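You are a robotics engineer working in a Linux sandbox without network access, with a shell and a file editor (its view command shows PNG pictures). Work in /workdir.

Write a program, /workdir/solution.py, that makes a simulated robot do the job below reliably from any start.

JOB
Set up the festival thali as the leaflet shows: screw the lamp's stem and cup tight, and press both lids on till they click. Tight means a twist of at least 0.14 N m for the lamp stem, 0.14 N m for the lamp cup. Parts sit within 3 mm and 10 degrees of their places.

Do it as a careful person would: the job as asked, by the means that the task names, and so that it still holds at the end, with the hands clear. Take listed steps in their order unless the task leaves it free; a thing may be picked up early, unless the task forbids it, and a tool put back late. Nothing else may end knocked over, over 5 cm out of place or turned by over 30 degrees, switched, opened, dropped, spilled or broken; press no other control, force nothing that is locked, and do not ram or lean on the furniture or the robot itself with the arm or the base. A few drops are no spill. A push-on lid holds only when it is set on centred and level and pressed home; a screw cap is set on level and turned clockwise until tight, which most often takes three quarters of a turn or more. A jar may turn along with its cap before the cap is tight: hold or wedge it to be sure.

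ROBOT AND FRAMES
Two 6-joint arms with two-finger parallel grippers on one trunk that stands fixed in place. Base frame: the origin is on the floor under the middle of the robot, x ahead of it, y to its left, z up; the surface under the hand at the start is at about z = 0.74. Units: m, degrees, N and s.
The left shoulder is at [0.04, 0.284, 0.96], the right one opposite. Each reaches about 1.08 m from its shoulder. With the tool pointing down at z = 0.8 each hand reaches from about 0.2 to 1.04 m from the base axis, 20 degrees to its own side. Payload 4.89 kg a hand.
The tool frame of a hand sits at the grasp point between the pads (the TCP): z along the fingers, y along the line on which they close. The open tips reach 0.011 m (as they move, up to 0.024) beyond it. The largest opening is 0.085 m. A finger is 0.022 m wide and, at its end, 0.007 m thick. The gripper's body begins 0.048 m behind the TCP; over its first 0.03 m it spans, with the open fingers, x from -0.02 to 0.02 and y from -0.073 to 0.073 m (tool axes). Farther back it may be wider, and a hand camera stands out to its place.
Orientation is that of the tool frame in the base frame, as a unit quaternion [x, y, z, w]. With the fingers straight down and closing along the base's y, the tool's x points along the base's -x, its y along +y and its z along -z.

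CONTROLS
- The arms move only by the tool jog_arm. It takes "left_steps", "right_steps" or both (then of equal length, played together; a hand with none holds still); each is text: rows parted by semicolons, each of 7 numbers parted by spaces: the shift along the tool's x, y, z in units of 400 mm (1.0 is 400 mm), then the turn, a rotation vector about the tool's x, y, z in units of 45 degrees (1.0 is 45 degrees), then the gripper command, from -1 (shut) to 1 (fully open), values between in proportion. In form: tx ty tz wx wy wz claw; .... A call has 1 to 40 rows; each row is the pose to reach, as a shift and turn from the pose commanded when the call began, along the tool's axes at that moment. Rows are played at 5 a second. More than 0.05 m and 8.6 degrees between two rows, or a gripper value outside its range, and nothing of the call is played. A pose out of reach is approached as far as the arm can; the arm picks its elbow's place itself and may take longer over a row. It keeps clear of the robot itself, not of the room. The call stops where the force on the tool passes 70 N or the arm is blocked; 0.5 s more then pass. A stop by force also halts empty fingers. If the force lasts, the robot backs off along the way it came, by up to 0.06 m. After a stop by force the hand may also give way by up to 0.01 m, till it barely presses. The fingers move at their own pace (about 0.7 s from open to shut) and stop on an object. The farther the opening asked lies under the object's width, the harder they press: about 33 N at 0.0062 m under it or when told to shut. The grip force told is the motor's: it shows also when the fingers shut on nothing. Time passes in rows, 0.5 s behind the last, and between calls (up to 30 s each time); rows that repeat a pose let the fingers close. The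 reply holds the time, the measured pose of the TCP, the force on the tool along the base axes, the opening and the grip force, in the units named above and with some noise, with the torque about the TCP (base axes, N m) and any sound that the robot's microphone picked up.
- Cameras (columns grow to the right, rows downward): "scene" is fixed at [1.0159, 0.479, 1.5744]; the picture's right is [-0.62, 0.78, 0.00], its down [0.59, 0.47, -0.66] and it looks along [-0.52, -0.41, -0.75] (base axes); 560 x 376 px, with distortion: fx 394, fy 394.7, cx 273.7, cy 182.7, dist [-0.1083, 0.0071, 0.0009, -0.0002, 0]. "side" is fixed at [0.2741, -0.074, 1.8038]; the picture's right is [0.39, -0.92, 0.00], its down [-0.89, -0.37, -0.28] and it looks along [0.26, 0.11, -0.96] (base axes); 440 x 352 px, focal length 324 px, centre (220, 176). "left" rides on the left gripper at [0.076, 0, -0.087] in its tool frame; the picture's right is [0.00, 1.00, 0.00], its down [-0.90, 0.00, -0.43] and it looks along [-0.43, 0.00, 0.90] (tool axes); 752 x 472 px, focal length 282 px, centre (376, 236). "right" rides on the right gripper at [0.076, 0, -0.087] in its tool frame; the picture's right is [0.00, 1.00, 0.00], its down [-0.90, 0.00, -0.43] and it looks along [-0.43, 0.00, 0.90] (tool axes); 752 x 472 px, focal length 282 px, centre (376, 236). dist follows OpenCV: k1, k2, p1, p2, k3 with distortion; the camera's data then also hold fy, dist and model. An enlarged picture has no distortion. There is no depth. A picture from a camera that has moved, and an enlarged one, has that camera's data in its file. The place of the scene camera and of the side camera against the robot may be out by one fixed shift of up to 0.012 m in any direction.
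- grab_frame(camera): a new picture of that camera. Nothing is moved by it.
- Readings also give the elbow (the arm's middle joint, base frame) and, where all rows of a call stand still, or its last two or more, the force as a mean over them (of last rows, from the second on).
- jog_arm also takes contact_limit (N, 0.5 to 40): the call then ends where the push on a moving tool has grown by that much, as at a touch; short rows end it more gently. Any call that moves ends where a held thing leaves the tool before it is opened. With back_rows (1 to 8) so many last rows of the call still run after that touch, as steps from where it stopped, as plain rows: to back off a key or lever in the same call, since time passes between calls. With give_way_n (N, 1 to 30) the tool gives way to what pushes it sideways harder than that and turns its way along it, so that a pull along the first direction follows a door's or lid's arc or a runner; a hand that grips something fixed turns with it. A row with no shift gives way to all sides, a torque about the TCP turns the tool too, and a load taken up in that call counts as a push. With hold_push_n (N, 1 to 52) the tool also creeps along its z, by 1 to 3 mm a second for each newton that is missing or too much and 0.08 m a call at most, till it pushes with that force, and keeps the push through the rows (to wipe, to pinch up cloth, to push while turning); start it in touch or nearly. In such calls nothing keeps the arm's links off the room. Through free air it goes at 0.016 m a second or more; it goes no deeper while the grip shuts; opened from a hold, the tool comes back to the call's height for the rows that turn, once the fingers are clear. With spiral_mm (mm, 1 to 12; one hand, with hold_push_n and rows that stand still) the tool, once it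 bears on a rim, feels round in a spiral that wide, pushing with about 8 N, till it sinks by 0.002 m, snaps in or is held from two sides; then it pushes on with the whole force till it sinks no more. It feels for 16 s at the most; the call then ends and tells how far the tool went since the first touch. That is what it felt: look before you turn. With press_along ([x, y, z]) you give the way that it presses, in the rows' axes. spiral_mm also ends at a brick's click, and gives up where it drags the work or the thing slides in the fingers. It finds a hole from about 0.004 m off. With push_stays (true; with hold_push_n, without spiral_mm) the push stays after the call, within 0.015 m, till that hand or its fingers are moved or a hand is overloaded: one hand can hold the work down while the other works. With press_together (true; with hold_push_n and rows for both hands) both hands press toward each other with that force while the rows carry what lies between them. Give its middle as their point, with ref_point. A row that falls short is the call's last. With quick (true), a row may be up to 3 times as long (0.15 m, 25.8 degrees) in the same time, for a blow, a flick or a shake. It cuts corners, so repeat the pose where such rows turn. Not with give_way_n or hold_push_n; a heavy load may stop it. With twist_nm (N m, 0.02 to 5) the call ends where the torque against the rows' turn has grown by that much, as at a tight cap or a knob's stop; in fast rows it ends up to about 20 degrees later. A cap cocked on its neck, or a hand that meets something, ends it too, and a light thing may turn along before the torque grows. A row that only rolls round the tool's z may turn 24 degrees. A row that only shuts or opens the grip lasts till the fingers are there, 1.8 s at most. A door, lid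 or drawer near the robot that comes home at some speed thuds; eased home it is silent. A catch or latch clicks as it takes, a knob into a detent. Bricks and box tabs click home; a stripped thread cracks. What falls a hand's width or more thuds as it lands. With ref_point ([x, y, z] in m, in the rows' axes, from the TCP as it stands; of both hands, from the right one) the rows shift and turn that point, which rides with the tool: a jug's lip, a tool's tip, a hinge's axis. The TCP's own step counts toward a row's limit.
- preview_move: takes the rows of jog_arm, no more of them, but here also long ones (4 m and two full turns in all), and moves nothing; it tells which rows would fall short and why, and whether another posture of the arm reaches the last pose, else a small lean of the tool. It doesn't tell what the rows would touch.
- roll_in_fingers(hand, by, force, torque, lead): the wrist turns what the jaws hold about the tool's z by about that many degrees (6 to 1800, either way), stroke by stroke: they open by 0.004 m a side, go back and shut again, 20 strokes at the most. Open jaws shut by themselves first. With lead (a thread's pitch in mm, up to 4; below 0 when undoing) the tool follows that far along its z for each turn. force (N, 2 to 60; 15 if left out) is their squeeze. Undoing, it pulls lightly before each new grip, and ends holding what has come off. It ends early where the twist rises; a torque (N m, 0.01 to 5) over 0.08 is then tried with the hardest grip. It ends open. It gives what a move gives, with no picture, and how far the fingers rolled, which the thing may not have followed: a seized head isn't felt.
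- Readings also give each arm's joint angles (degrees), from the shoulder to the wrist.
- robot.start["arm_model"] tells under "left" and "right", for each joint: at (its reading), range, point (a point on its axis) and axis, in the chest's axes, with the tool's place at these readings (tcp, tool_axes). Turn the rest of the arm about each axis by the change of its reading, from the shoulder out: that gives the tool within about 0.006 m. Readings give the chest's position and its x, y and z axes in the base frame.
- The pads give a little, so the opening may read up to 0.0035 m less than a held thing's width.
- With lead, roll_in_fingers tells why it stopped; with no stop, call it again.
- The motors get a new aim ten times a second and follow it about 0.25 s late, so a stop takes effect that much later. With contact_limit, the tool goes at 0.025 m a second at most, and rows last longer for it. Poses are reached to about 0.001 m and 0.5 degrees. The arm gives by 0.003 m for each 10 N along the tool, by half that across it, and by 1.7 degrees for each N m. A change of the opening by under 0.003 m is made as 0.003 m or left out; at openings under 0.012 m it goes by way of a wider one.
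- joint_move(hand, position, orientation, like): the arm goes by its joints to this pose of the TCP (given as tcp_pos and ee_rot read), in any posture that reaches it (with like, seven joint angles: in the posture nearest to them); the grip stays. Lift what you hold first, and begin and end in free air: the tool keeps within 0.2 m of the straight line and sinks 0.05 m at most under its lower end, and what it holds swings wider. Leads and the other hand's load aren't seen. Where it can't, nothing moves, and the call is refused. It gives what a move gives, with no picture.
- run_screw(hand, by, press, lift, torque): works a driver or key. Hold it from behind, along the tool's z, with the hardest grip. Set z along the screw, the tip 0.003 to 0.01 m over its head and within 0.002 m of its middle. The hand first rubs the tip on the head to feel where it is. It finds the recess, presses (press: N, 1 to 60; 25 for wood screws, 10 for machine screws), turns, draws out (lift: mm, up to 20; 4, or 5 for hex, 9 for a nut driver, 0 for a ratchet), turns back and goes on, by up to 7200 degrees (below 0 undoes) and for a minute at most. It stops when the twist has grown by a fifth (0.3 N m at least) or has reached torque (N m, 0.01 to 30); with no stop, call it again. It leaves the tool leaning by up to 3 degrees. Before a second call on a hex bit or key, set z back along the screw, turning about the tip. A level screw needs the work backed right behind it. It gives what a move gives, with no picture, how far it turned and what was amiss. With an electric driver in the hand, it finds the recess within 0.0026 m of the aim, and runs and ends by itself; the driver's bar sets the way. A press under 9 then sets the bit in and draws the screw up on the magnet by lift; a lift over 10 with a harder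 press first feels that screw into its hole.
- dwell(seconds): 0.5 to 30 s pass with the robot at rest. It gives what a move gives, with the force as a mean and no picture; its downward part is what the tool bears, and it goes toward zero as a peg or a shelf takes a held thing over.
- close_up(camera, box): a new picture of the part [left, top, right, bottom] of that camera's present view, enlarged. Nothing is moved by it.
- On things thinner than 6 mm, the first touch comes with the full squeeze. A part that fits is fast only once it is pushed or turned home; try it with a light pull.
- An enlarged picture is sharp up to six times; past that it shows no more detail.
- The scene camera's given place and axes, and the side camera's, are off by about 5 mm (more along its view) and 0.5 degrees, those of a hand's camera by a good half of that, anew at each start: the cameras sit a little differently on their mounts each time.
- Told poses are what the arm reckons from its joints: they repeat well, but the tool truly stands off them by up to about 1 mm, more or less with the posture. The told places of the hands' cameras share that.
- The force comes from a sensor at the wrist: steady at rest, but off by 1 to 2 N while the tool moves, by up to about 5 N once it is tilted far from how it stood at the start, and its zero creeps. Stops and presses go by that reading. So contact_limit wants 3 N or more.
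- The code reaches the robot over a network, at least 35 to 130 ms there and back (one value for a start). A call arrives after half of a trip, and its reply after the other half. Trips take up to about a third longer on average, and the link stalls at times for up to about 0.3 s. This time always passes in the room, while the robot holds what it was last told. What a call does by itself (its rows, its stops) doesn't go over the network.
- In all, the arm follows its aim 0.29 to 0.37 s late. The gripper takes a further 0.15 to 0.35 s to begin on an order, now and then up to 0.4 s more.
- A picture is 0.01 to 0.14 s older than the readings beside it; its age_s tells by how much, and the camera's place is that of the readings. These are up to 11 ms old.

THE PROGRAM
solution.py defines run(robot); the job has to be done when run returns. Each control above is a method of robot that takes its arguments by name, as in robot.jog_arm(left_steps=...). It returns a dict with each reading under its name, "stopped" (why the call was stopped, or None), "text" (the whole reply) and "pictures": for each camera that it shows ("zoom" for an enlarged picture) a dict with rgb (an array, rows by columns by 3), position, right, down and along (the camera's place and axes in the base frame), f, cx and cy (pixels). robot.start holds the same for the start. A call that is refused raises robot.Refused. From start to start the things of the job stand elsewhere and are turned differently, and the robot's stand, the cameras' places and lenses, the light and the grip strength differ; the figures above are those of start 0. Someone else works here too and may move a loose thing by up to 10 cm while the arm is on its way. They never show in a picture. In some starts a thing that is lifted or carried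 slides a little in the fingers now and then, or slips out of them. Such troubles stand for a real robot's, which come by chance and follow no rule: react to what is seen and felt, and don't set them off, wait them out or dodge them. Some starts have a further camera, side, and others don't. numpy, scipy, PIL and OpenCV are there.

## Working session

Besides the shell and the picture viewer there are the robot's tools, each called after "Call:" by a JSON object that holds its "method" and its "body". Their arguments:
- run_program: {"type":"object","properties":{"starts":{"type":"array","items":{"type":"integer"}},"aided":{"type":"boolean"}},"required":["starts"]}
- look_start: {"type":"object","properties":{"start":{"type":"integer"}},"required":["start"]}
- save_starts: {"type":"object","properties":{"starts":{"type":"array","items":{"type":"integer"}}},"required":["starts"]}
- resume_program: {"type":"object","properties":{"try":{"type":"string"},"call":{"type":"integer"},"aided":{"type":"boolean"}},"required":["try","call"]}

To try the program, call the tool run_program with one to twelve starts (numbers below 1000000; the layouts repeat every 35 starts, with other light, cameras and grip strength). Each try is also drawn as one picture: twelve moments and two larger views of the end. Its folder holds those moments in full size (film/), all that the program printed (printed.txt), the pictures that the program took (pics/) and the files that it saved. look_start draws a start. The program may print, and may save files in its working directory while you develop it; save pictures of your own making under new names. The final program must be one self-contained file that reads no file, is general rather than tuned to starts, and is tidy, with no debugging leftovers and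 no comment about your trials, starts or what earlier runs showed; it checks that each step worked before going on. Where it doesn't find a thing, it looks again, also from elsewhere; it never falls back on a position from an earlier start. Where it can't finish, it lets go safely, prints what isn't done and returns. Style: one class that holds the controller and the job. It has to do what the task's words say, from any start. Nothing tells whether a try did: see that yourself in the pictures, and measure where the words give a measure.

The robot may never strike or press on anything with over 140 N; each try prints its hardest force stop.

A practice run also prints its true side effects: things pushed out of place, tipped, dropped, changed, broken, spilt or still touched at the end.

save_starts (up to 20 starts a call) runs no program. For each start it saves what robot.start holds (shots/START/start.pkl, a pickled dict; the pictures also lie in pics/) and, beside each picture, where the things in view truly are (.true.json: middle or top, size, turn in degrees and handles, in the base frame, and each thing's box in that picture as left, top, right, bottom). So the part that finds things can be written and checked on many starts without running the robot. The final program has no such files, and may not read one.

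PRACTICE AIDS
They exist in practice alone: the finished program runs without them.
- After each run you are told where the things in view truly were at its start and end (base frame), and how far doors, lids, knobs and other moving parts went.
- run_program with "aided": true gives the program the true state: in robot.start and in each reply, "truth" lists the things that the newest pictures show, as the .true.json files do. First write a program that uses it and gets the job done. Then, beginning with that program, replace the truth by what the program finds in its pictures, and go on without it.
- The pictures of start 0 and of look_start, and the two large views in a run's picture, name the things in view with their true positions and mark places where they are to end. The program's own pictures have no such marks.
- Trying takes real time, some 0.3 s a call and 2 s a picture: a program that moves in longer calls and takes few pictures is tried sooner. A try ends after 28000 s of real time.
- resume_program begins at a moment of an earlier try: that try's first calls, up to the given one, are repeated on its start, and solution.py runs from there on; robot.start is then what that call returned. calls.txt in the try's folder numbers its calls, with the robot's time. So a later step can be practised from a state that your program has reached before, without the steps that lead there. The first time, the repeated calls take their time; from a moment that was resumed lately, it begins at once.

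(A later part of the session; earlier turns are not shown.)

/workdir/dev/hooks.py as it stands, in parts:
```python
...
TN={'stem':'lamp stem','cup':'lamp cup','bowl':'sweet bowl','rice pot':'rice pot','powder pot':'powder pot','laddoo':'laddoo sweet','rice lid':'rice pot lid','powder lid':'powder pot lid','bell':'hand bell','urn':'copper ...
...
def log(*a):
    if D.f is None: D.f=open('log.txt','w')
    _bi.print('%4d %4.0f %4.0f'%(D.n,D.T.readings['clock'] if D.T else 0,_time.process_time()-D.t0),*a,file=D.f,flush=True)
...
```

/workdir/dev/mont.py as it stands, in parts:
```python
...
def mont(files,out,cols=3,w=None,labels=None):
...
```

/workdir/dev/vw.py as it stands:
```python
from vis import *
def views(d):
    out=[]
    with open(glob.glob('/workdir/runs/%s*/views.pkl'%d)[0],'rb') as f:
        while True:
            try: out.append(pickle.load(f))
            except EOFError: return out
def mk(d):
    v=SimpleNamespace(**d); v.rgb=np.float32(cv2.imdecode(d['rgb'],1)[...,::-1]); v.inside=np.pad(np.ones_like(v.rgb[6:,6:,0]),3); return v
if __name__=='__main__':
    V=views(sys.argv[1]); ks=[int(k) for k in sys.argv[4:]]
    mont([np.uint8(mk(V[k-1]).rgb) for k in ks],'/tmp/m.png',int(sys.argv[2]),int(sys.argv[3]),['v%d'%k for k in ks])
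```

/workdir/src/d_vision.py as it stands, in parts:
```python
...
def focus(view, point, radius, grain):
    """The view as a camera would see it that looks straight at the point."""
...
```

Call:
{"method": "run_program", "body": {"starts": [44,69,37,38,48,54,66,47], "aided": true}}

```text
start 44: the program ran to its end; ended at 1889 s after 1303 calls; force stops 0; side effects: none; picture: runs/019_start44/film.png
truly, at the start (base frame, m): tea light middle [0.674, -0.445, 0.753], turned -25.0 degrees; powder pot middle [0.509, -0.303, 0.765], turned 66.0 degrees; rice pot middle [0.774, 0.223, 0.765], turned -55.0 degrees; copper urn middle [0.536, -0.396, 0.778], turned -42.0 degrees; leaf crown middle [0.73, 0.34, 0.771], turned 118.0 degrees; model coconut middle [0.552, -0.236, 0.775], turned -25.0 degrees; hand bell middle [0.623, -0.224, 0.787], turned -4.0 degrees; sweet bowl middle [0.47, 0.366, 0.76], turned -97.0 degrees; laddoo sweet middle [0.835, -0.32, 0.758], turned -90.0 degrees; lamp stem middle [0.539, 0.393, 0.755], turned -159.0 degrees; lamp cup middle [0.598, 0.177, 0.758], turned -177.0 degrees; powder pot lid middle [0.533, 0.281, 0.762], turned 8.0 degrees; rice pot lid middle [0.529, -0.51, 0.753], turned 167.0 degrees; thali plate middle [0.635, -0.03, 0.757], turned -90.0 degrees; green project board middle [0.625, -0.03, 0.744], turned -90.0 degrees; thali leaflet middle [0.946, -0.033, 0.873], turned -95.0 degrees
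truly, at the end (base frame, m): tea light middle [0.547, -0.029, 0.826], turned -81.0 degrees; powder pot middle [0.591, 0.045, 0.77], turned 65.0 degrees; rice pot middle [0.588, -0.104, 0.77], turned -97.0 degrees; copper urn middle [0.718, -0.031, 0.783], turned -45.0 degrees; leaf crown middle [0.717, -0.03, 0.826], turned 125.0 degrees; model coconut middle [0.718, -0.032, 0.841], turned 8.0 degrees; hand bell middle [0.676, 0.044, 0.792], turned 68.0 degrees; sweet bowl middle [0.674, -0.106, 0.765], turned -134.0 degrees; laddoo sweet middle [0.675, -0.105, 0.777], turned 168.0 degrees; lamp stem middle [0.547, -0.029, 0.784], turned -58.0 degrees; lamp cup middle [0.547, -0.029, 0.816], turned 149.0 degrees; powder pot lid middle [0.591, 0.045, 0.793], turned -10.0 degrees; rice pot lid middle [0.588, -0.104, 0.793], turned -167.0 degrees
[329] install powder pot: it has moved
[559] install bell: it is not seen at its place
[716] install bell: it is not found
[760] install bell: it is not where it was
[967] audit: it is not seen at its place
[977] audit: it is not seen at its place
[991] audit: it is not seen at its place
[1155] install rice pot: it is not found
[1303] install rice pot: it is not found
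ABORT too many troubles

start 69: the program ran to its end; ended at 892 s after 533 calls; force stops 0; side effects: none; picture: runs/019_start69/film.png
truly, at the start (base frame, m): tea light middle [0.559, -0.076, 0.757], turned -96.0 degrees; powder pot middle [0.401, -0.25, 0.761], turned -104.0 degrees; rice pot middle [0.68, 0.356, 0.765], turned 171.0 degrees; copper urn middle [0.657, -0.151, 0.778], turned 43.0 degrees; leaf crown middle [0.484, 0.581, 0.762], turned 34.0 degrees; model coconut middle [0.557, -0.211, 0.775], turned -87.0 degrees; hand bell middle [0.491, -0.343, 0.753], turned -47.0 degrees; sweet bowl middle [0.637, 0.571, 0.751], turned 179.0 degrees; laddoo sweet middle [0.478, -0.19, 0.767], turned -52.0 degrees; lamp stem middle [0.571, 0.299, 0.764], turned 1.0 degrees; lamp cup middle [0.731, 0.44, 0.758], turned 51.0 degrees; powder pot lid middle [0.405, 0.438, 0.759], turned -148.0 degrees; rice pot lid middle [0.641, -0.274, 0.762], turned 168.0 degrees; thali plate middle [0.585, 0.12, 0.757], turned -90.0 degrees; green project board middle [0.575, 0.12, 0.744], turned -90.0 degrees; thali leaflet middle [0.879, 0.068, 0.873], turned -97.0 degrees
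truly, at the end (base frame, m): tea light middle [0.559, -0.076, 0.757], turned -96.0 degrees; powder pot middle [0.541, 0.195, 0.77], turned -68.0 degrees; rice pot middle [0.541, 0.045, 0.77], turned 142.0 degrees; copper urn middle [0.657, -0.151, 0.778], turned 43.0 degrees; leaf crown middle [0.484, 0.581, 0.762], turned 34.0 degrees; model coconut middle [0.557, -0.211, 0.775], turned -87.0 degrees; hand bell middle [0.491, -0.343, 0.753], turned -47.0 degrees; sweet bowl middle [0.627, 0.045, 0.765], turned 160.0 degrees; laddoo sweet middle [0.628, 0.045, 0.777], turned -22.0 degrees; lamp stem middle [0.498, 0.12, 0.784], turned -146.0 degrees; lamp cup middle [0.498, 0.12, 0.816], turned 28.0 degrees; powder pot lid middle [0.541, 0.195, 0.793], turned -83.0 degrees; rice pot lid middle [0.541, 0.045, 0.793], turned -160.0 degrees
[448] install powder lid: it slipped out of the fingers
[503] install bell: stopped in row 11 (right hand): the arm was blocked (forearm on something outside); the commanded pose is now the measured one
[504] letting go: stopped in row 4 (right hand): the arm was blocked (forearm on something outside); the commanded pose is now the measured one
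[512] install bell: stopped in row 5 (right hand): the arm was blocked (forearm on something outside); the commanded pose is now the measured one
[514] letting go: stopped in row 3 (right hand): the arm was blocked; the commanded pose is now the measured one
[522] install bell: stopped in row 5 (right hand): the arm was blocked (forearm on something outside); the commanded pose is now the measured one
[524] letting go: stopped in row 3 (right hand): the arm was blocked; the commanded pose is now the measured one
[531] install bell: stopped in row 7 (right hand): the arm was blocked (forearm on something outside); the commanded pose is now the measured one
[533] letting go: stopped in row 3 (right hand): the arm was blocked; the commanded pose is now the measured one
ABORT too many troubles

start 37: the program ran to its end; ended at 1862 s after 1501 calls; force stops 0; side effects: none; picture: runs/019_start37/film.png
truly, at the start (base frame, m): tea light middle [0.377, -0.43, 0.748], turned -114.0 degrees; powder pot middle [0.528, -0.265, 0.765], turned -123.0 degrees; rice pot middle [0.35, 0.414, 0.761], turned -99.0 degrees; copper urn middle [0.707, -0.248, 0.773], turned -100.0 degrees; leaf crown middle [0.343, 0.344, 0.762], turned -94.0 degrees; model coconut middle [0.541, -0.187, 0.775], turned -116.0 degrees; hand bell middle [0.61, -0.353, 0.787], turned 78.0 degrees; sweet bowl middle [0.441, 0.226, 0.76], turned 63.0 degrees; laddoo sweet middle [0.43, -0.305, 0.767], turned 139.0 degrees; lamp stem middle [0.447, 0.296, 0.764], turned -171.0 degrees; lamp cup middle [0.525, 0.305, 0.758], turned -90.0 degrees; powder pot lid middle [0.636, 0.335, 0.762], turned -93.0 degrees; rice pot lid middle [0.638, -0.157, 0.762], turned -4.0 degrees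; thali plate middle [0.535, 0.02, 0.757], turned -90.0 degrees; green project board middle [0.525, 0.02, 0.744], turned -90.0 degrees; thali leaflet middle [0.868, 0.051, 0.873], turned -91.0 degrees
truly, at the end (base frame, m): tea light middle [0.377, -0.43, 0.748], turned -114.0 degrees; powder pot middle [0.492, 0.094, 0.77], turned -83.0 degrees; rice pot middle [0.492, -0.055, 0.77], turned -159.0 degrees; copper urn middle [0.708, -0.248, 0.773], turned -100.0 degrees; leaf crown middle [0.343, 0.344, 0.762], turned -94.0 degrees; model coconut middle [0.541, -0.187, 0.775], turned -116.0 degrees; hand bell middle [0.578, 0.094, 0.792], turned 116.0 degrees; sweet bowl middle [0.578, -0.055, 0.765], turned 31.0 degrees; laddoo sweet middle [0.579, -0.056, 0.777], turned 165.0 degrees; lamp stem middle [0.449, 0.019, 0.784], turned 22.0 degrees; lamp cup middle [0.449, 0.019, 0.816], turned -117.0 degrees; powder pot lid middle [0.492, 0.094, 0.793], turned -110.0 degrees; rice pot lid middle [0.492, -0.055, 0.793], turned 26.0 degrees
[182] install cup: it slipped out of the fingers
[515] install bell: it is not seen at its place
[681] install bell: it is not found
[850] install bell: it is not found
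[1019] install bell: it is not found
[1187] install bell: it is not found
[1352] install bell: it is not found
ABORT too many calls

start 38: the program ran to its end; ended at 1750 s after 1501 calls; force stops 0; side effects: none; picture: runs/019_start38/film.png
truly, at the start (base frame, m): tea light middle [0.455, -0.238, 0.754], turned 138.0 degrees; powder pot middle [0.587, -0.248, 0.765], turned -7.0 degrees; rice pot middle [0.603, 0.478, 0.763], turned -9.0 degrees; copper urn middle [0.525, -0.372, 0.769], turned 28.0 degrees; leaf crown middle [0.5, 0.44, 0.771], turned 60.0 degrees; model coconut middle [0.831, -0.268, 0.757], turned 89.0 degrees; hand bell middle [0.707, -0.396, 0.778], turned -3.0 degrees; sweet bowl middle [0.625, 0.27, 0.76], turned -90.0 degrees; laddoo sweet middle [0.66, -0.164, 0.767], turned 162.0 degrees; lamp stem middle [0.697, 0.282, 0.764], turned -31.0 degrees; lamp cup middle [0.712, 0.379, 0.758], turned 118.0 degrees; powder pot lid middle [0.722, 0.458, 0.762], turned -42.0 degrees; rice pot lid middle [0.451, -0.095, 0.758], turned 84.0 degrees; thali plate middle [0.635, 0.07, 0.757], turned -90.0 degrees; green project board middle [0.625, 0.07, 0.744], turned -90.0 degrees; thali leaflet middle [0.938, 0.007, 0.873], turned -80.0 degrees
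truly, at the end (base frame, m): tea light middle [0.454, -0.238, 0.753], turned 139.0 degrees; powder pot middle [0.59, 0.142, 0.77], turned 26.0 degrees; rice pot middle [0.589, -0.006, 0.77], turned -122.0 degrees; copper urn middle [0.525, -0.372, 0.769], turned 28.0 degrees; leaf crown middle [0.501, 0.44, 0.771], turned 60.0 degrees; model coconut middle [0.831, -0.268, 0.757], turned 89.0 degrees; hand bell middle [0.676, 0.142, 0.792], turned 74.0 degrees; sweet bowl middle [0.674, -0.008, 0.765], turned -114.0 degrees; laddoo sweet middle [0.674, -0.006, 0.777], turned -173.0 degrees; lamp stem middle [0.546, 0.069, 0.784], turned 149.0 degrees; lamp cup middle [0.546, 0.069, 0.816], turned 101.0 degrees; powder pot lid middle [0.59, 0.142, 0.793], turned -63.0 degrees; rice pot lid middle [0.589, -0.006, 0.793], turned 112.0 degrees
[471] install bell: it is not seen at its place
[647] install bell: it is not found
[792] install bell: it is not seen at its place
[958] install bell: it is not found
[1123] install bell: it is not found
[1293] install bell: it is not found
[1460] install bell: it is not found
ABORT too many calls

start 48: the program ran to its end; ended at 1362 s after 742 calls; force stops 0; side effects: none; picture: runs/019_start48/film.png
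truly, at the start (base frame, m): tea light middle [0.661, -0.395, 0.753], turned -40.0 degrees; powder pot middle [0.735, -0.158, 0.765], turned -101.0 degrees; rice pot middle [0.855, 0.209, 0.765], turned 12.0 degrees; copper urn middle [0.844, -0.375, 0.778], turned 28.0 degrees; leaf crown middle [0.882, 0.29, 0.771], turned -29.0 degrees; model coconut middle [0.926, -0.165, 0.757], turned 96.0 degrees; hand bell middle [0.626, -0.299, 0.787], turned 14.0 degrees; sweet bowl middle [0.63, 0.371, 0.76], turned -72.0 degrees; laddoo sweet middle [0.75, -0.467, 0.758], turned -109.0 degrees; lamp stem middle [0.842, 0.385, 0.764], turned 147.0 degrees; lamp cup middle [0.777, 0.229, 0.758], turned 45.0 degrees; powder pot lid middle [0.708, 0.407, 0.762], turned 142.0 degrees; rice pot lid middle [0.709, -0.294, 0.762], turned -147.0 degrees; thali plate middle [0.735, 0.02, 0.757], turned -90.0 degrees; green project board middle [0.725, 0.02, 0.744], turned -90.0 degrees
truly, at the end (base frame, m): tea light middle [0.649, -0.021, 0.826], turned 71.0 degrees; powder pot middle [0.684, 0.058, 0.77], turned -160.0 degrees; rice pot middle [0.701, -0.09, 0.77], turned -14.0 degrees; copper urn middle [0.82, -0.001, 0.783], turned 34.0 degrees; leaf crown middle [0.823, -0.002, 0.826], turned -11.0 degrees; model coconut middle [0.926, -0.165, 0.757], turned 96.0 degrees; hand bell middle [0.769, 0.068, 0.792], turned 37.0 degrees; sweet bowl middle [0.786, -0.081, 0.765], turned -98.0 degrees; laddoo sweet middle [0.785, -0.079, 0.777], turned -97.0 degrees; lamp stem middle [0.649, -0.021, 0.784], turned -47.0 degrees; lamp cup middle [0.649, -0.021, 0.816], turned 22.0 degrees; powder pot lid middle [0.684, 0.058, 0.793], turned 122.0 degrees; rice pot lid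 middle [0.701, -0.09, 0.793], turned -129.0 degrees; thali plate middle [0.734, -0.011, 0.757], turned -84.0 degrees; thali leaflet middle [1.057, 0.085, 0.873], turned -93.0 degrees; green project board middle [0.725, 0.02, 0.744], turned -90.0 degrees
[107] install stem: it slipped out of the fingers
[204] install stem: the plate is not where it was
[694] install coconut: no grip is clear
[702] install coconut: no grip is clear
[710] install coconut: no grip is clear
[718] install coconut: no grip is clear
[726] install coconut: no grip is clear
[734] install coconut: no grip is clear
[742] install coconut: no grip is clear
ABORT too many troubles

start 54: the program ran to its end; ended at 1928 s after 1501 calls; force stops 0; side effects: none; picture: runs/019_start54/film.png
truly, at the start (base frame, m): tea light middle [0.457, -0.273, 0.754], turned -172.0 degrees; powder pot middle [0.75, -0.254, 0.765], turned -78.0 degrees; rice pot middle [0.875, 0.231, 0.756], turned -137.0 degrees; copper urn middle [0.715, -0.185, 0.778], turned -90.0 degrees; leaf crown middle [0.48, 0.362, 0.771], turned 146.0 degrees; model coconut middle [0.602, -0.197, 0.775], turned -61.0 degrees; hand bell middle [0.713, -0.373, 0.787], turned 27.0 degrees; sweet bowl middle [0.601, 0.472, 0.751], turned 87.0 degrees; laddoo sweet middle [0.638, -0.372, 0.767], turned -25.0 degrees; lamp stem middle [0.662, 0.207, 0.764], turned 69.0 degrees; lamp cup middle [0.731, 0.292, 0.758], turned 63.0 degrees; powder pot lid middle [0.528, 0.276, 0.762], turned 92.0 degrees; rice pot lid middle [0.531, -0.32, 0.762], turned -76.0 degrees; thali plate middle [0.635, 0.02, 0.757], turned -90.0 degrees; green project board middle [0.625, 0.02, 0.744], turned -90.0 degrees; thali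 leaflet middle [0.947, -0.044, 0.873], turned -102.0 degrees
truly, at the end (base frame, m): tea light middle [0.547, 0.021, 0.826], turned -135.0 degrees; powder pot middle [0.59, 0.096, 0.77], turned -33.0 degrees; rice pot middle [0.589, -0.054, 0.77], turned -166.0 degrees; copper urn middle [0.718, 0.02, 0.783], turned -97.0 degrees; leaf crown middle [0.716, 0.022, 0.826], turned 126.0 degrees; model coconut middle [0.717, 0.02, 0.841], turned -26.0 degrees; hand bell middle [0.676, 0.095, 0.792], turned 52.0 degrees; sweet bowl middle [0.674, -0.054, 0.765], turned 63.0 degrees; laddoo sweet middle [0.674, -0.055, 0.777], turned -11.0 degrees; lamp stem middle [0.546, 0.021, 0.784], turned 153.0 degrees; lamp cup middle [0.546, 0.021, 0.816], turned 42.0 degrees; powder pot lid middle [0.59, 0.096, 0.793], turned 68.0 degrees; rice pot lid middle [0.589, -0.054, 0.793], turned -47.0 degrees; thali plate middle [0.632, 0.021, 0.757], turned -90.0 degrees; green project board middle [0.625, 0.02, 0.744], turned -90.0 degrees; thali leaflet middle [0.947, -0.044, 0.873], turned -102.0 degrees
[610] audit: it is not seen at its place
[620] audit: it is not seen at its place
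[630] audit: it is not seen at its place
[792] install rice pot: it is not found
[913] install rice pot: it is not where it was
[1072] install rice pot: it is not found
[1227] install rice pot: it is not found
[1381] install rice pot: it is not found
ABORT too many calls

start 66: the program ran to its end; ended at 1215 s after 723 calls; force stops 0; side effects: none; picture: runs/019_start66/film.png
truly, at the start (base frame, m): tea light middle [0.841, -0.319, 0.757], turned -73.0 degrees; powder pot middle [0.547, -0.281, 0.761], turned 149.0 degrees; rice pot middle [0.723, 0.482, 0.762], turned 168.0 degrees; copper urn middle [0.632, -0.134, 0.778], turned 173.0 degrees; leaf crown middle [0.711, 0.262, 0.771], turned -42.0 degrees; model coconut middle [0.54, -0.124, 0.766], turned 170.0 degrees; hand bell middle [0.77, -0.38, 0.778], turned -165.0 degrees; sweet bowl middle [0.626, 0.489, 0.756], turned -104.0 degrees; laddoo sweet middle [0.846, -0.133, 0.767], turned -39.0 degrees; lamp stem middle [0.68, 0.365, 0.764], turned 107.0 degrees; lamp cup middle [0.803, 0.289, 0.758], turned -116.0 degrees; powder pot lid middle [0.593, 0.361, 0.762], turned 27.0 degrees; rice pot lid middle [0.986, -0.214, 0.753], turned -10.0 degrees; thali plate middle [0.735, 0.07, 0.757], turned -90.0 degrees; green project board middle [0.725, 0.07, 0.744], turned -90.0 degrees
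truly, at the end (base frame, m): tea light middle [0.841, -0.319, 0.757], turned -73.0 degrees; powder pot middle [0.69, 0.146, 0.77], turned -176.0 degrees; rice pot middle [0.69, -0.004, 0.77], turned 48.0 degrees; copper urn middle [0.732, -0.029, 0.783], turned -175.0 degrees; leaf crown middle [0.711, 0.262, 0.771], turned -42.0 degrees; model coconut middle [0.54, -0.124, 0.766], turned 170.0 degrees; hand bell middle [0.776, 0.146, 0.792], turned 148.0 degrees; sweet bowl middle [0.776, -0.003, 0.765], turned -45.0 degrees; laddoo sweet middle [0.776, -0.002, 0.777], turned -25.0 degrees; lamp stem middle [0.647, 0.071, 0.784], turned 86.0 degrees; lamp cup middle [0.647, 0.071, 0.816], turned -136.0 degrees; powder pot lid middle [0.69, 0.146, 0.793], turned 17.0 degrees; rice pot lid middle [0.69, -0.004, 0.793], turned 8.0 degrees; thali plate middle [0.733, 0.071, 0.757], turned -90.0 degrees; green project board middle [0.725, 0.07, 0.744], turned -90.0 degrees; thali leaflet middle [1.07, 0.077, 0.873], turned -80.0 degrees
[521] install bell: it is not seen at its place
[618] install urn: it slipped out of the fingers
[665] install urn: no grip is clear
[675] install urn: no grip is clear
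[685] install urn: no grip is clear
[695] install urn: no grip is clear
[703] install urn: no grip is clear
[713] install urn: no grip is clear
[723] install urn: no grip is clear
ABORT too many troubles

start 47: the program ran to its end; ended at 1021 s after 546 calls; force stops 0; side effects: none; picture: runs/019_start47/film.png
truly, at the start (base frame, m): tea light middle [0.568, -0.238, 0.757], turned 114.0 degrees; powder pot middle [0.803, -0.218, 0.765], turned -147.0 degrees; rice pot middle [0.664, 0.376, 0.765], turned 176.0 degrees; copper urn middle [0.677, -0.148, 0.778], turned -171.0 degrees; leaf crown middle [0.497, 0.502, 0.763], turned 115.0 degrees; model coconut middle [0.712, -0.356, 0.766], turned -27.0 degrees; hand bell middle [0.495, -0.073, 0.782], turned -37.0 degrees; sweet bowl middle [0.707, 0.515, 0.76], turned 136.0 degrees; laddoo sweet middle [0.754, -0.111, 0.767], turned 64.0 degrees; lamp stem middle [0.593, 0.395, 0.764], turned 141.0 degrees; lamp cup middle [0.578, 0.587, 0.75], turned -83.0 degrees; powder pot lid middle [0.574, 0.308, 0.762], turned -164.0 degrees; rice pot lid middle [0.648, -0.077, 0.762], turned 107.0 degrees; thali plate middle [0.685, 0.12, 0.757], turned -90.0 degrees; green project board middle [0.675, 0.12, 0.744], turned -90.0 degrees
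truly, at the end (base frame, m): tea light middle [0.568, -0.238, 0.757], turned 114.0 degrees; powder pot middle [0.803, -0.218, 0.765], turned -147.0 degrees; rice pot middle [0.664, 0.376, 0.765], turned 176.0 degrees; copper urn middle [0.677, -0.148, 0.778], turned -171.0 degrees; leaf crown middle [0.497, 0.502, 0.763], turned 116.0 degrees; model coconut middle [0.712, -0.356, 0.766], turned -27.0 degrees; hand bell middle [0.495, -0.073, 0.782], turned -36.0 degrees; sweet bowl middle [0.707, 0.515, 0.76], turned 136.0 degrees; laddoo sweet middle [0.754, -0.111, 0.767], turned 64.0 degrees; lamp stem middle [0.598, 0.12, 0.784], turned 146.0 degrees; lamp cup middle [0.578, 0.587, 0.75], turned -83.0 degrees; powder pot lid middle [0.574, 0.308, 0.762], turned -164.0 degrees; rice pot lid middle [0.648, -0.077, 0.762], turned 107.0 degrees; thali plate middle [0.684, 0.12, 0.757], turned -90.0 degrees; green project board middle [0.675, 0.12, 0.744], turned -90.0 degrees; thali leaflet middle [1.003, 0.099, 0.873], turned -77.0 degrees
[227] install cup: it is not where it was
[284] install cup: it is not where it was
[301] install cup: it is not where it was
[319] install cup: it is not where it was
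[383] install cup: it is not where it was
[449] install cup: it is not where it was
[497] install cup: it is not where it was
[544] install cup: it is not where it was
[546] Giving up: 8 attempts failed
ABORT too many troubles
```

```bash
cd /workdir && cat > dev/lg <<'E'
#!/bin/bash
# lg RUN from to [all]
f=$(ls -d /workdir/runs/$1*/log.txt | head -1)
if [ -z "$4" ]; then x=" rec .*UNSURE\|torque\|twist_nm\|survey\|let_go_safely\|  closed"; else x="zzzz"; fi
awk -v a=$2 -v b=$3 '$1>=a && $1<=b' $f | grep -v "$x" | sed "s/stopped in row [0-9]* ([a-z]* hand): //g; s/the force on the tool changed by.*/TOUCH/; s/'contact_limit'/cl/; s/  */ /g; s/ true tilt/ tt/" | cut -d' ' -f1,2,5- | sed 's/^ //' | cut -c1-170
E
chmod +x dev/lg; sed -i "s/| cut -d' ' -f1,2,5- | sed 's\/^ \/\/'/| sed -E 's\/^ ?([0-9]+) [0-9]+ [0-9]+\/\\\\1\/'/" dev/lg; cat dev/lg; dev/lg 019_start37 505 515 all; dev/lg 019_start38 465 471 all;  dev/lg 019_start54 595 632 all
```

```text
#!/bin/bash
# lg RUN from to [all]
f=$(ls -d /workdir/runs/$1*/log.txt | head -1)
if [ -z "$4" ]; then x=" rec .*UNSURE\|torque\|twist_nm\|survey\|let_go_safely\|  closed"; else x="zzzz"; fi
awk -v a=$2 -v b=$3 '$1>=a && $1<=b' $f | grep -v "$x" | sed "s/stopped in row [0-9]* ([a-z]* hand): //g; s/the force on the tool changed by.*/TOUCH/; s/'contact_limit'/cl/; s/  */ /g; s/ true tilt/ tt/" | sed -E 's/^ ?([0-9]+) [0-9]+ [0-9]+/\1/' | cut -c1-170
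508 jog {cl: 4} [577.7 94.6 830.7] F [-0.5, 0.1, -0.5] w 0.0144 29.0 | TOUCH
508 lowered [ 0.3 -0.2 0.7] True
511 confirm right bell
515 plate [534. 20.4 754.5] yaw 0.07 tilt 0.00 s0.77
515 fol bell v152 e0.61 p-0.36 ev0.20 UNSURE 3 [577.5 94.8 792.3] tilt 0 err [-0.5 0.8 0.3] tt 0
515 rec bell v152 e0.59 p-0.28 ev0.32 UNSURE 4 [577.5 94.8 792.2] tilt 0 err [-0.5 0.8 0.2] tt 0
515 PRINT install bell: it is not seen at its place
515 let_go_safely right
467 confirm right bell
471 plate [632.1 68.3 754.8] yaw -0.82 tilt 0.00 s0.75
471 fol bell v130 e0.60 p-0.30 ev0.17 UNSURE 6 [676.1 141.5 792.8] tilt 1 err [0.1 0.5 0.8] tt 0
471 rec bell v130 e0.50 p-0.26 ev0.15 UNSURE 4 [676. 141.4 792.7] tilt 0 err [-0. 0.4 0.7] tt 0
471 PRINT install bell: it is not seen at its place
471 let_go_safely right
598 plate [632.6 20.5 754.4] yaw -0.18 tilt 0.00 s0.80
598 fol coconut v166 e0.66 p1.77 ev0.84 sure 3 [717.4 20.5 841.3] tilt 0 err [0.4 0.5 0.3] tt 0
598 rec coconut v166 e0.64 p1.77 ev0.91 sure 4 [717.4 20.5 841.4] tilt 0 err [0.4 0.5 0.4] tt 0
598 SEATED coconut [-0.3 -1.2 -0.6] tilt 0.0
598 audit right
602 plate [632.3 20.7 754.3] yaw -0.19 tilt 0.00 s0.75
602 fol coconut v168 e0.63 p1.57 ev0.78 sure 3 [717.5 20.7 840.7] tilt 0 err [ 0.5 0.7 -0.3] tt 0
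602 fol crown v168 e0.59 p0.77 ev0.52 sure 3 [717.8 20.2 824.3] tilt 0 err [ 1.8 -1.8 -1.7] tt 0
602 fol tea light v168 e0.72 p1.46 ev1.00 sure 3 [546.8 21.5 826.5] tilt 5 err [-0.2 0.5 0.5] tt 0
602 fol urn v168 e0.53 p1.25 ev0.85 sure 6 [717.3 19.5 782.7] tilt 3 err [-0.7 -0.5 -0.3] tt 0
602 confirm right urn
606 plate [632.5 20.6 754.2] yaw -0.20 tilt 0.00 s0.80
606 fol urn v170 e0.52 p1.35 ev0.70 sure 3 [718. 19.8 782.4] tilt 0 err [ 0. -0.2 -0.6] tt 0
606 rec urn v170 e0.50 p1.29 ev0.74 sure 4 [718. 19.8 782.7] tilt 0 err [-0. -0.2 -0.3] tt 0
606 SEATED urn [ 0.5 -0.5 -0.6] tilt 0.0
606 fol bell v170 e0.55 p0.00 ev0.20 UNSURE 6 [676.7 94.8 791.3] tilt 0 err [ 0.7 -0.2 -0.7] tt 0
606 confirm right bell
610 plate [632.4 21.1 754. ] yaw -0.20 tilt 0.00 s0.78
610 fol bell v172 e0.60 p-0.24 ev0.23 UNSURE 3 [676.3 95.1 791.7] tilt 0 err [ 0.3 0.1 -0.3] tt 0
610 rec bell v172 e0.55 p-0.27 ev0.24 UNSURE 4 [676.3 95.1 791.7] tilt 0 err [ 0.3 0.1 -0.3] tt 0
610 PRINT audit: it is not seen at its place
610 let_go_safely right
612 audit right
616 plate [632.4 20.7 754.1] yaw -0.21 tilt 0.00 s0.75
616 fol coconut v174 e0.63 p1.57 ev0.80 sure 3 [717.6 20.9 840.5] tilt 0 err [ 0.6 0.9 -0.5] tt 0
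616 fol crown v174 e0.57 p0.71 ev0.50 sure 3 [717.9 20.3 823.7] tilt 0 err [ 1.9 -1.7 -2.3] tt 0
616 fol tea light v174 e0.83 p1.36 ev1.08 sure 6 [546.9 21.3 825.9] tilt 2 err [-0.1 0.3 -0.1] tt 0
616 fol urn v174 e0.48 p1.29 ev0.75 sure 3 [718.2 19.9 782.5] tilt 0 err [ 0.2 -0.1 -0.5] tt 0
616 fol powder lid v174 e0.54 p1.20 ev0.69 sure 3 [590.2 95.8 792.3] tilt 0 err [ 0.2 -0.2 -0.7] tt 0
616 fol rice lid v174 e0.65 p1.36 ev0.99 sure 3 [589.6 -53.9 792.9] tilt 0 err [ 0.6 0.1 -0.1] tt 0
616 fol laddoo v174 e0.76 p1.54 ev0.94 sure 3 [674.2 -54.2 777.7] tilt 0 err [0.2 0.8 0.7] tt 0
616 fol powder pot v174 e0.51 p-1.17 ev-0.03 UNSURE 3 [589.2 94.4 771.6] tilt 0 err [-0.8 -1.6 1.6] tt 0
616 confirm right powder pot
620 plate [632. 21.1 754.1] yaw -0.23 tilt 0.00 s0.71
620 fol powder pot v176 e0.63 p-1.62 ev0.14 UNSURE 3 [590.1 95.5 766. ] tilt 0 err [ 0.1 -0.5 -4. ] tt 0
620 rec powder pot v176 e0.24 p0.66 ev-0.22 UNSURE 6 [588.9 96.6 776.3] tilt 115 err [-1.1 0.6 6.3] tt 0
620 PRINT audit: it is not seen at its place
620 let_go_safely right
622 audit right
626 plate [632.2 20.8 754.2] yaw -0.19 tilt 0.00 s0.73
626 fol coconut v178 e0.62 p1.55 ev0.77 sure 3 [717.6 20.9 840.6] tilt 0 err [ 0.6 0.9 -0.4] tt 0
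626 fol crown v178 e0.60 p0.76 ev0.56 sure 3 [717.9 20.5 823.9] tilt 0 err [ 1.9 -1.5 -2.1] tt 0
626 fol tea light v178 e0.70 p1.43 ev0.96 sure 3 [546.8 21.6 826.4] tilt 5 err [-0.2 0.6 0.4] tt 0
626 fol urn v178 e0.54 p1.30 ev0.90 sure 6 [717.7 19.7 782. ] tilt 3 err [-0.3 -0.3 -1. ] tt 0
626 fol powder lid v178 e0.52 p1.36 ev0.68 sure 3 [590.2 96. 792.2] tilt 0 err [ 0.2 -0. -0.8] tt 0
626 fol rice lid v178 e0.67 p1.43 ev1.06 sure 3 [589.6 -53.7 793.3] tilt 0 err [0.6 0.3 0.3] tt 0
626 fol laddoo v178 e0.78 p1.52 ev0.97 sure 3 [674.2 -54.1 777.7] tilt 0 err [0.2 0.9 0.7] tt 0
626 fol rice pot v178 e0.66 p-1.13 ev0.19 UNSURE 6 [589. -53.5 767.3] tilt 2 err [ 0. 0.5 -2.7] tt 0
626 confirm right rice pot
630 plate [632. 20.6 754.1] yaw -0.21 tilt 0.00 s0.77
630 fol rice pot v180 e0.53 p-1.70 ev0.02 UNSURE 3 [589.1 -54.2 767.2] tilt 0 err [ 0.1 -0.2 -2.8] tt 0
630 rec rice pot v180 e0.38 p-1.46 ev-0.08 UNSURE 4 [591.1 -50.2 770.2] tilt 0 err [2.1 3.8 0.2] tt 0
630 PRINT audit: it is not seen at its place
630 let_go_safely right
632 audit right
```

```bash
cd /workdir/dev && cat > crop.py <<'E'
from vw import *
# crop.py RUN:view:part ... -> crops round the part's true place
ims=[];lab=[];cache={}
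for a in sys.argv[2:]:
    r,k,n=a.split(':'); V=cache.setdefault(r,None) or views(r); cache[r]=V
    d=V[int(k)-1]; v=mk(d); t=d['truth'][TN[n]]
    f=focus(v,np.array(t['centre']),.06,.0004); ims.append(np.uint8(np.clip(f.rgb,0,255))); lab.append(a)
mont(ims,'/tmp/m.png',int(sys.argv[1]),None,lab)
E
python3 crop.py 5 019_start37:151:bell 019_start37:152:bell 019_start38:129:bell 019_start38:130:bell 019_start54:172:bell "019_start54:175:powder pot" "019_start54:176:powder pot" "019_start54:179:rice pot" "019_start54:180:rice pot" 019_start54:166:coconut; ./lg 019_start47 215 330 | head -40
```

```text
218 rec cup v103 e0.66 p1.37 ev0.48 sure 6 [600.7 118.8 779.2] tilt 105 err [ 22.7 -468.2 29.2] tt 0
223 inspect right cup
227 fol cup v110 e0.19 p0.94 ev-0.24 UNSURE 3 [601.8 116.5 782.8] tilt 105 err [ 23.8 -470.5 32.8] tt 0
227 PRINT install cup: it is not where it was
229 install right cup
232 rec bowl v112 e0.44 p1.72 ev0.74 sure 6 [ 452.3 -395.8 769.3] tilt 102 err [-254.7 -910.8 9.3] tt 0
232 rec tea light v112 e0.71 p1.77 ev0.78 sure 6 [ 459.3 -394.7 760.2] tilt 102 err [-108.7 -156.7 3.2] tt 0
233 rec tea light v113 e0.40 p1.81 ev0.26 sure 6 [ 470.5 -436.4 759.8] tilt 98 err [ -97.5 -198.4 2.8] tt 0
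240 rec coconut v120 e0.74 p0.00 ev0.22 sure 6 [ 675.4 -134.2 765.9] tilt 118 err [-36.6 221.8 -0.1] tt 0
241 rec bell v121 e0.79 p1.72 ev1.50 sure 6 [494.4 -73.2 782.3] tilt 20 err [-0.6 -0.2 0.3] tt 20
246 rec bowl v124 e0.52 p0.77 ev0.45 sure 6 [577.9 586. 752.6] tilt 178 err [-129.1 71. -7.4] tt 0
246 rec tea light v124 e0.83 p1.81 ev1.04 sure 6 [577.7 587.3 751.2] tilt 169 err [ 9.7 825.3 -5.8] tt 0
251 search_plate left cup
256 rec cup v132 e0.48 p1.15 ev0.27 sure 6 [597.2 120.9 778.9] tilt 100 err [ 19.2 -466.1 28.9] tt 0
279 rec cup v155 e0.57 p0.77 ev0.32 sure 6 [602.8 118.8 779.4] tilt 113 err [ 24.8 -468.2 29.4] tt 0
280 inspect right cup
284 fol cup v157 e0.33 p0.87 ev-0.00 UNSURE 3 [600.8 120.6 776.2] tilt 113 err [ 22.8 -466.4 26.2] tt 0
284 PRINT install cup: it is not where it was
286 install right cup
289 rec cup v159 e0.55 p0.72 ev0.39 sure 6 [668.4 -34.8 777.3] tilt 52 err [ 90.4 -621.8 27.3] tt 0
290 rec cup v160 e0.53 p0.47 ev0.28 sure 6 [728.3 -27.6 778.2] tilt 55 err [ 150.3 -614.6 28.2] tt 0
296 rec laddoo v166 e0.81 p0.24 ev0.32 sure 6 [ 674.3 -130.7 770.8] tilt 52 err [-79.7 -19.7 3.8] tt 0
296 rec rice lid v166 e0.75 p-0.02 ev0.48 sure 4 [ 676.2 -123.7 762.1] tilt 0 err [ 28.2 -46.7 0.1] tt 0
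296 rec tea light v166 e0.95 p1.81 ev0.58 sure 6 [ 676.2 -132. 769.5] tilt 68 err [108.2 106. 12.5] tt 0
297 inspect right cup
301 fol cup v169 e0.08 p-0.95 ev-1.35 UNSURE 6 [673.4 -30.9 775.1] tilt 51 err [ 95.4 -617.9 25.1] tt 0
301 PRINT install cup: it is not where it was
303 install right cup
306 rec cup v171 e0.56 p0.59 ev0.36 sure 6 [682.4 -35.5 777.3] tilt 52 err [ 104.4 -622.5 27.3] tt 0
307 rec cup v172 e0.55 p0.61 ev0.35 sure 6 [657.3 -33.2 777.4] tilt 53 err [ 79.3 -620.2 27.4] tt 0
312 rec laddoo v177 e0.82 p0.26 ev0.34 sure 6 [ 674.3 -130.7 770.6] tilt 52 err [-79.7 -19.7 3.6] tt 0
312 rec rice lid v177 e0.75 p0.21 ev0.50 sure 4 [ 676.3 -123.9 762.1] tilt 0 err [ 28.3 -46.9 0.1] tt 0
312 rec tea light v177 e0.73 p0.64 ev0.47 sure 4 [ 676.3 -126.3 756.9] tilt 0 err [108.3 111.7 -0.1] tt 0
315 inspect right cup
319 fol cup v182 e0.17 p-0.91 ev-0.97 UNSURE 3 [678.6 -34.3 779.4] tilt 52 err [ 100.6 -621.3 29.4] tt 0
319 PRINT install cup: it is not where it was
321 install right cup
324 rec bowl v184 e0.43 p1.63 ev0.71 sure 6 [ 440. -344.5 764. ] tilt 67 err [-267. -859.5 4. ] tt 0
324 rec tea light v184 e0.72 p1.66 ev0.79 sure 6 [ 455.2 -349.4 760.4] tilt 66 err [-112.8 -111.4 3.4] tt 0
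325 rec tea light v185 e0.44 p1.81 ev0.33 sure 6 [428.9 -13.8 759.1] tilt 89 err [-139.1 224.2 2.1] tt 0
```

View /tmp/m.png

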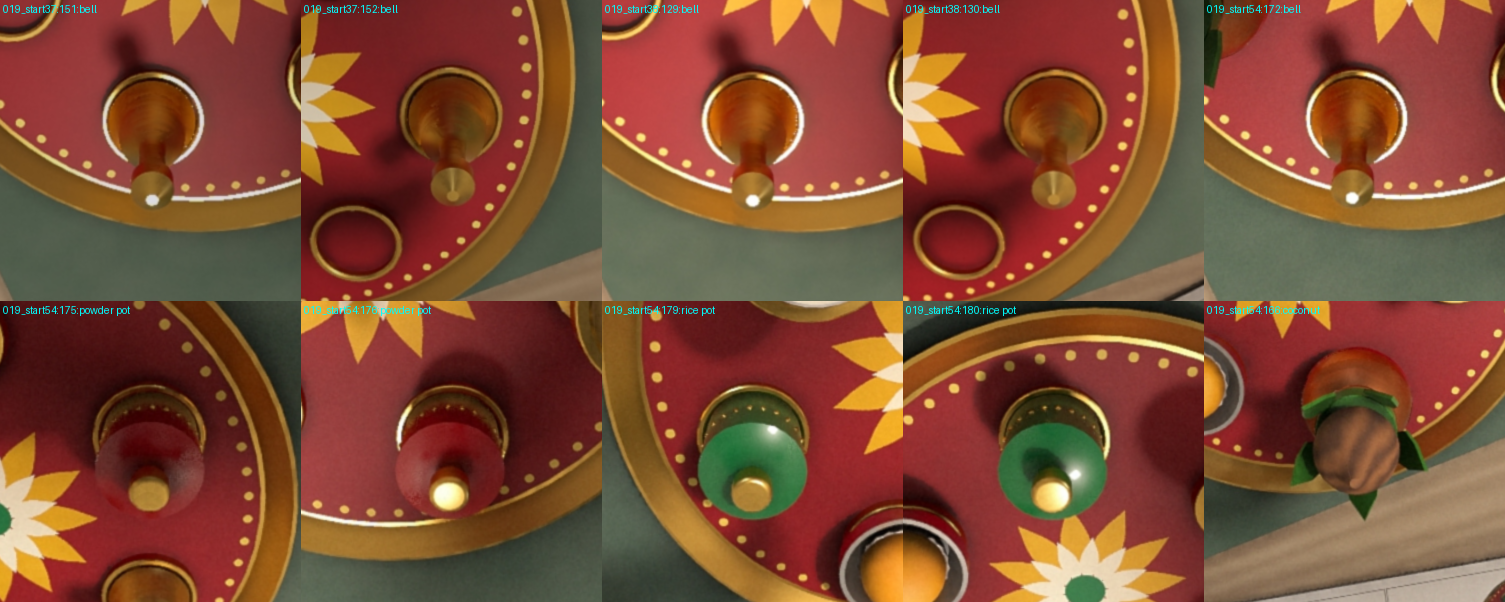

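```bash
cd /workdir/dev && ./lg 019_start69 425 450 | tail -22; ./lg 019_start69 488 514; echo; ./lg 019_start48 72 210 | grep -v "rec .*sure" | head -90
```

```text
426 fol powder lid v118 e0.79 p1.24 ev1.19 sure 3 [453.5 439.2 777.6] tilt 0 err [-0.5 -0.8 -0.4] tt 0
426 held [-2.8 -0.1 28.9] lean 10.7 bias -0.6
427 put_down_here left
428 jog {cl: 4} [455.7 440.5 786.7] F [-0.6, 0.2, 0.3] w 0.0399 30.7 | | 
429 jog {cl: 4} [455.9 441.2 778.1] F [-0.4, 0.0, 1.3] w 0.0399 30.7 | TOUCH
432 inspect left powder lid
436 rec powder lid v120 e0.84 p1.50 ev1.56 sure 4 [454.1 439.6 761.6] tilt 0 err [ 0.1 -0.4 -0.4] tt 0
436 grip lean 0 slope 0.00 w 13.6 open 32 twist 23 phi 0 rest None
441 fol powder lid v121 e0.89 p1.37 ev1.46 sure 3 [454.1 439.8 761.4] tilt 0 err [ 0.1 -0.2 -0.6] tt 0
442 jog {cl: 5} [454.1 440.4 787.3] F [0.1, -0.1, 0.2] w 0.0312 0.0 | | 
447 fol powder lid v122 e0.81 p1.34 ev0.95 sure 3 [454. 438.3 761.6] tilt 0 err [ 0. -0.7 -0.4] tt 0
447 held [-0. -0.6 39.9] lean 0.6 bias -0.0
447 seat left
448 jog {} [485.3 349.1 840.2] F [-0.2, 0.1, 0.1] w 0.0 23.2 | the held thing left the tool; the commanded pose is now the | the held thing left the tool; the commanded p
448 PRINT install powder lid: it slipped out of the fingers
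488 jog {'hold_push_n': 2} [541.4 194.4 818.5] F [-0.3, 0.2, 3.1] w 0.0141 30.4 | | 
491 confirm left powder lid
495 plate [583.7 119.9 753.9] yaw -0.23 tilt 0.00 s0.71
495 fol powder lid v141 e0.71 p1.35 ev1.09 sure 6 [541. 194. 793.] tilt 0 err [ 0. -1. -0.] tt 0
495 rec powder lid v141 e0.67 p1.40 ev1.16 sure 4 [541. 193.9 793. ] tilt 0 err [-0. -1.1 -0. ] tt 0
495 SEATED powder lid [ 0.6 -0.1 0. ] tilt 0.4
495 install left bell
498 inspect right bell
502 rec bell v144 e0.73 p1.79 ev1.51 sure 6 [ 490.5 -343.7 754. ] tilt 100 err [-0.5 -0.7 1. ] tt 101
502 grip None
502 grip lean 30 slope 0.00 w 30.5 open 49 twist -119 phi 70 rest 10
503 jog {} [ 489.8 -344.6 828. ] F [0.5, 1.6, 1.2] w 0.0483 0.0 | the arm was blocked (forearm on something outside); the co | stops so far: 1 / the arm was blocked (fore
503 PRINT install bell: the arm was blocked (forearm on something outside); the commanded pose is now the measured one
504 jog {} [ 486.8 -333.9 835.2] F [1.3, 0.8, 0.7] w 0.0483 0.0 | the arm was blocked (forearm on something outside); the com | hardest press of base, trunk or arm so far
504 PRINT letting go: the arm was blocked (forearm on something outside); the commanded pose is now the measured one
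504 install right bell
505 jog {} [ 523.3 -261.2 1169.9] F [-0.3, 0.3, 0.0] w 0.0852 0.0 | | hardest press of base, trunk or arm so far: 66 N / stops so far: 2
506 inspect right bell
507 jog {} [ 490.4 -344.1 855.8] F [0.0, 1.1, 1.4] w 0.0852 0.1 | | hardest press of base, trunk or arm so far: 66 N / stops so far: 2
509 jog {} [ 490.3 -342.2 855.8] F [-0.1, 0.0, 0.8] w 0.0852 0.0 | | hardest press of base, trunk or arm so far: 66 N / stops so far: 2
510 rec bell v147 e0.72 p1.79 ev1.44 sure 6 [ 490.4 -343.7 754.1] tilt 101 err [-0.6 -0.7 1.1] tt 101
510 grip None
510 grip lean 31 slope 0.00 w 30.5 open 49 twist -120 phi 70 rest 10
511 jog {} [ 491. -346.4 827.5] F [0.8, 1.3, 1.5] w 0.0483 0.1 | | hardest press of base, trunk or arm so far: 66 N / stops so far: 2
512 jog {} [ 492.9 -331.2 826.5] F [1.0, 1.3, 1.3] w 0.0483 0.0 | the arm was blocked (forearm on something outside); the com | hardest press of base, trunk or arm so far
512 PRINT install bell: the arm was blocked (forearm on something outside); the commanded pose is now the measured one
513 jog {} [ 493. -337.6 840. ] F [0.3, 1.3, 0.7] w 0.0483 0.0 | | hardest press of base, trunk or arm so far: 77 N / stops so far: 3
514 jog {} [ 492.9 -340.8 846.8] F [0.4, 1.3, 0.8] w 0.0483 0.0 | the arm was blocked; the commanded pose is now the measured | hardest press of base, trunk or arm so far
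514 PRINT letting go: the arm was blocked; the commanded pose is now the measured one
514 install right bell

72 grip None
72 grip lean 39 slope 0.00 w 27.7 open 46 twist 42 phi 60 rest 0
76 fol stem v47 e0.67 p1.76 ev1.31 sure 3 [842.8 384.9 763.7] tilt 99 err [ 0.8 -0.1 -0.3] tt 99
77 jog {cl: 5} [838.6 387.9 776.9] F [0.3, -1.8, 2.5] w 0.0464 0.0 | | 
82 fol stem v48 e0.59 p1.78 ev0.92 sure 3 [842.1 385.8 764.1] tilt 99 err [ 0.1 -0.2 0.1] tt 99
82 held [-21.5 0. 26.8] lean 59.9 bias -0.1
82 set_aside left
85 fol stem v49 e0.59 p1.77 ev0.90 sure 3 [785.6 341.3 794. ] tilt 0 err [-0.4 0.3 -0. ] tt 0
85 held [-22. 0.1 26.8] lean 59.9 bias -0.1
86 put_down_here left
87 jog {cl: 4} [791.7 352. 789.9] F [-3.8, -0.8, -1.6] w 0.0277 36.8 | | 
88 jog {cl: 4} [792.2 351.7 781.1] F [-3.3, -1.5, 0.0] w 0.0277 37.1 | TOUCH
91 inspect left stem
95 grip lean 0 slope 0.00 w 27.7 open 46 twist 4 phi 0 rest None
100 fol stem v52 e0.74 p1.79 ev1.55 sure 3 [785.4 341. 779. ] tilt 0 err [-0.6 -0. -0. ] tt 0
101 jog {cl: 5} [785.5 341.4 796.3] F [-0.1, 0.9, 1.0] w 0.046 0.0 | | 
106 fol stem v53 e0.74 p1.80 ev1.42 sure 6 [785.6 340.5 779. ] tilt 1 err [-0.4 0.5 0. ] tt 0
106 held [ 0.1 0.5 46.8] lean 0.6 bias -0.5
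106 seat left
107 jog {} [650.1 32.9 824. ] F [-0.1, 0.3, 0.5] w 0.0095 0.1 | the held thing left the tool; the commanded pose is now the | the held thing left the tool; the commanded 
107 PRINT install stem: it slipped out of the fingers
109 install left stem
133 search_plate right stem
162 inspect left stem
166 grip None
166 grip lean 40 slope 0.00 w 27.7 open 46 twist -158 phi 60 rest 0
171 fol stem v103 e0.70 p0.65 ev0.88 sure 6 [664.8 91.1 769.7] tilt 100 err [-0.2 1.1 -0.3] tt 100
172 jog {cl: 5} [671.1 82.6 781.5] F [0.4, 3.0, -0.1] w 0.0464 0.0 | | 
177 fol stem v104 e0.61 p0.87 ev0.66 sure 3 [665.1 89.7 770. ] tilt 100 err [ 0.1 -0.3 0. ] tt 100
177 held [-25.9 0.3 30. ] lean 60.2 bias 0.2
177 set_aside left
180 fol stem v105 e0.67 p1.81 ev1.05 sure 6 [624.6 201.8 795.5] tilt 1 err [ 0.6 -0.2 0.5] tt 0
180 held [-24.9 0.3 30. ] lean 59.4 bias 0.2
181 put_down_here left
182 jog {cl: 4} [637.8 201.6 794.5] F [-2.2, 1.8, -3.2] w 0.0277 36.5 | | 
183 jog {cl: 4} [637.7 201.4 786.5] F [-2.8, 1.5, -1.1] w 0.0277 36.8 | TOUCH
186 inspect left stem
190 grip lean 0 slope 0.00 w 27.7 open 46 twist -8 phi 0 rest None
195 fol stem v108 e0.75 p1.79 ev1.56 sure 3 [624.4 201.3 778.9] tilt 0 err [ 0.4 0.3 -0.1] tt 0
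196 jog {cl: 5} [623.9 201.9 795.6] F [-0.1, 0.7, 0.2] w 0.046 0.0 | | 
201 fol stem v109 e0.73 p1.77 ev1.40 sure 6 [624.2 201.4 778.9] tilt 0 err [ 0.2 0.4 -0.1] tt 0
201 held [-0. 0.1 47.4] lean 0.6 bias -0.2
201 seat left
203 fol stem v110 e0.69 p1.26 ev1.12 sure 6 [648.3 20.3 800.6] tilt 0 err [ 0.3 0.3 -0.4] tt 1
203 held [ 0.1 -0.1 53.7] lean 0.3 bias -0.2
204 plate [733.7 -3. 754.9] yaw 6.40 tilt 0.00 s0.06
204 PRINT install stem: the plate is not where it was
204 set_aside left
206 fol stem v112 e0.73 p1.77 ev1.46 sure 3 [624.1 202.3 795.6] tilt 0 err [ 0.1 0.3 -0.4] tt 0
206 held [ 0.3 0.2 52.9] lean 0.3 bias -0.2
207 put_down_here left
208 jog {cl: 4} [624.7 201.9 810.8] F [0.1, 0.6, -1.4] w 0.0277 36.7 | | 
209 jog {cl: 4} [624.4 202. 801.9] F [0.2, 0.3, 0.0] w 0.0277 36.6 | TOUCH
```

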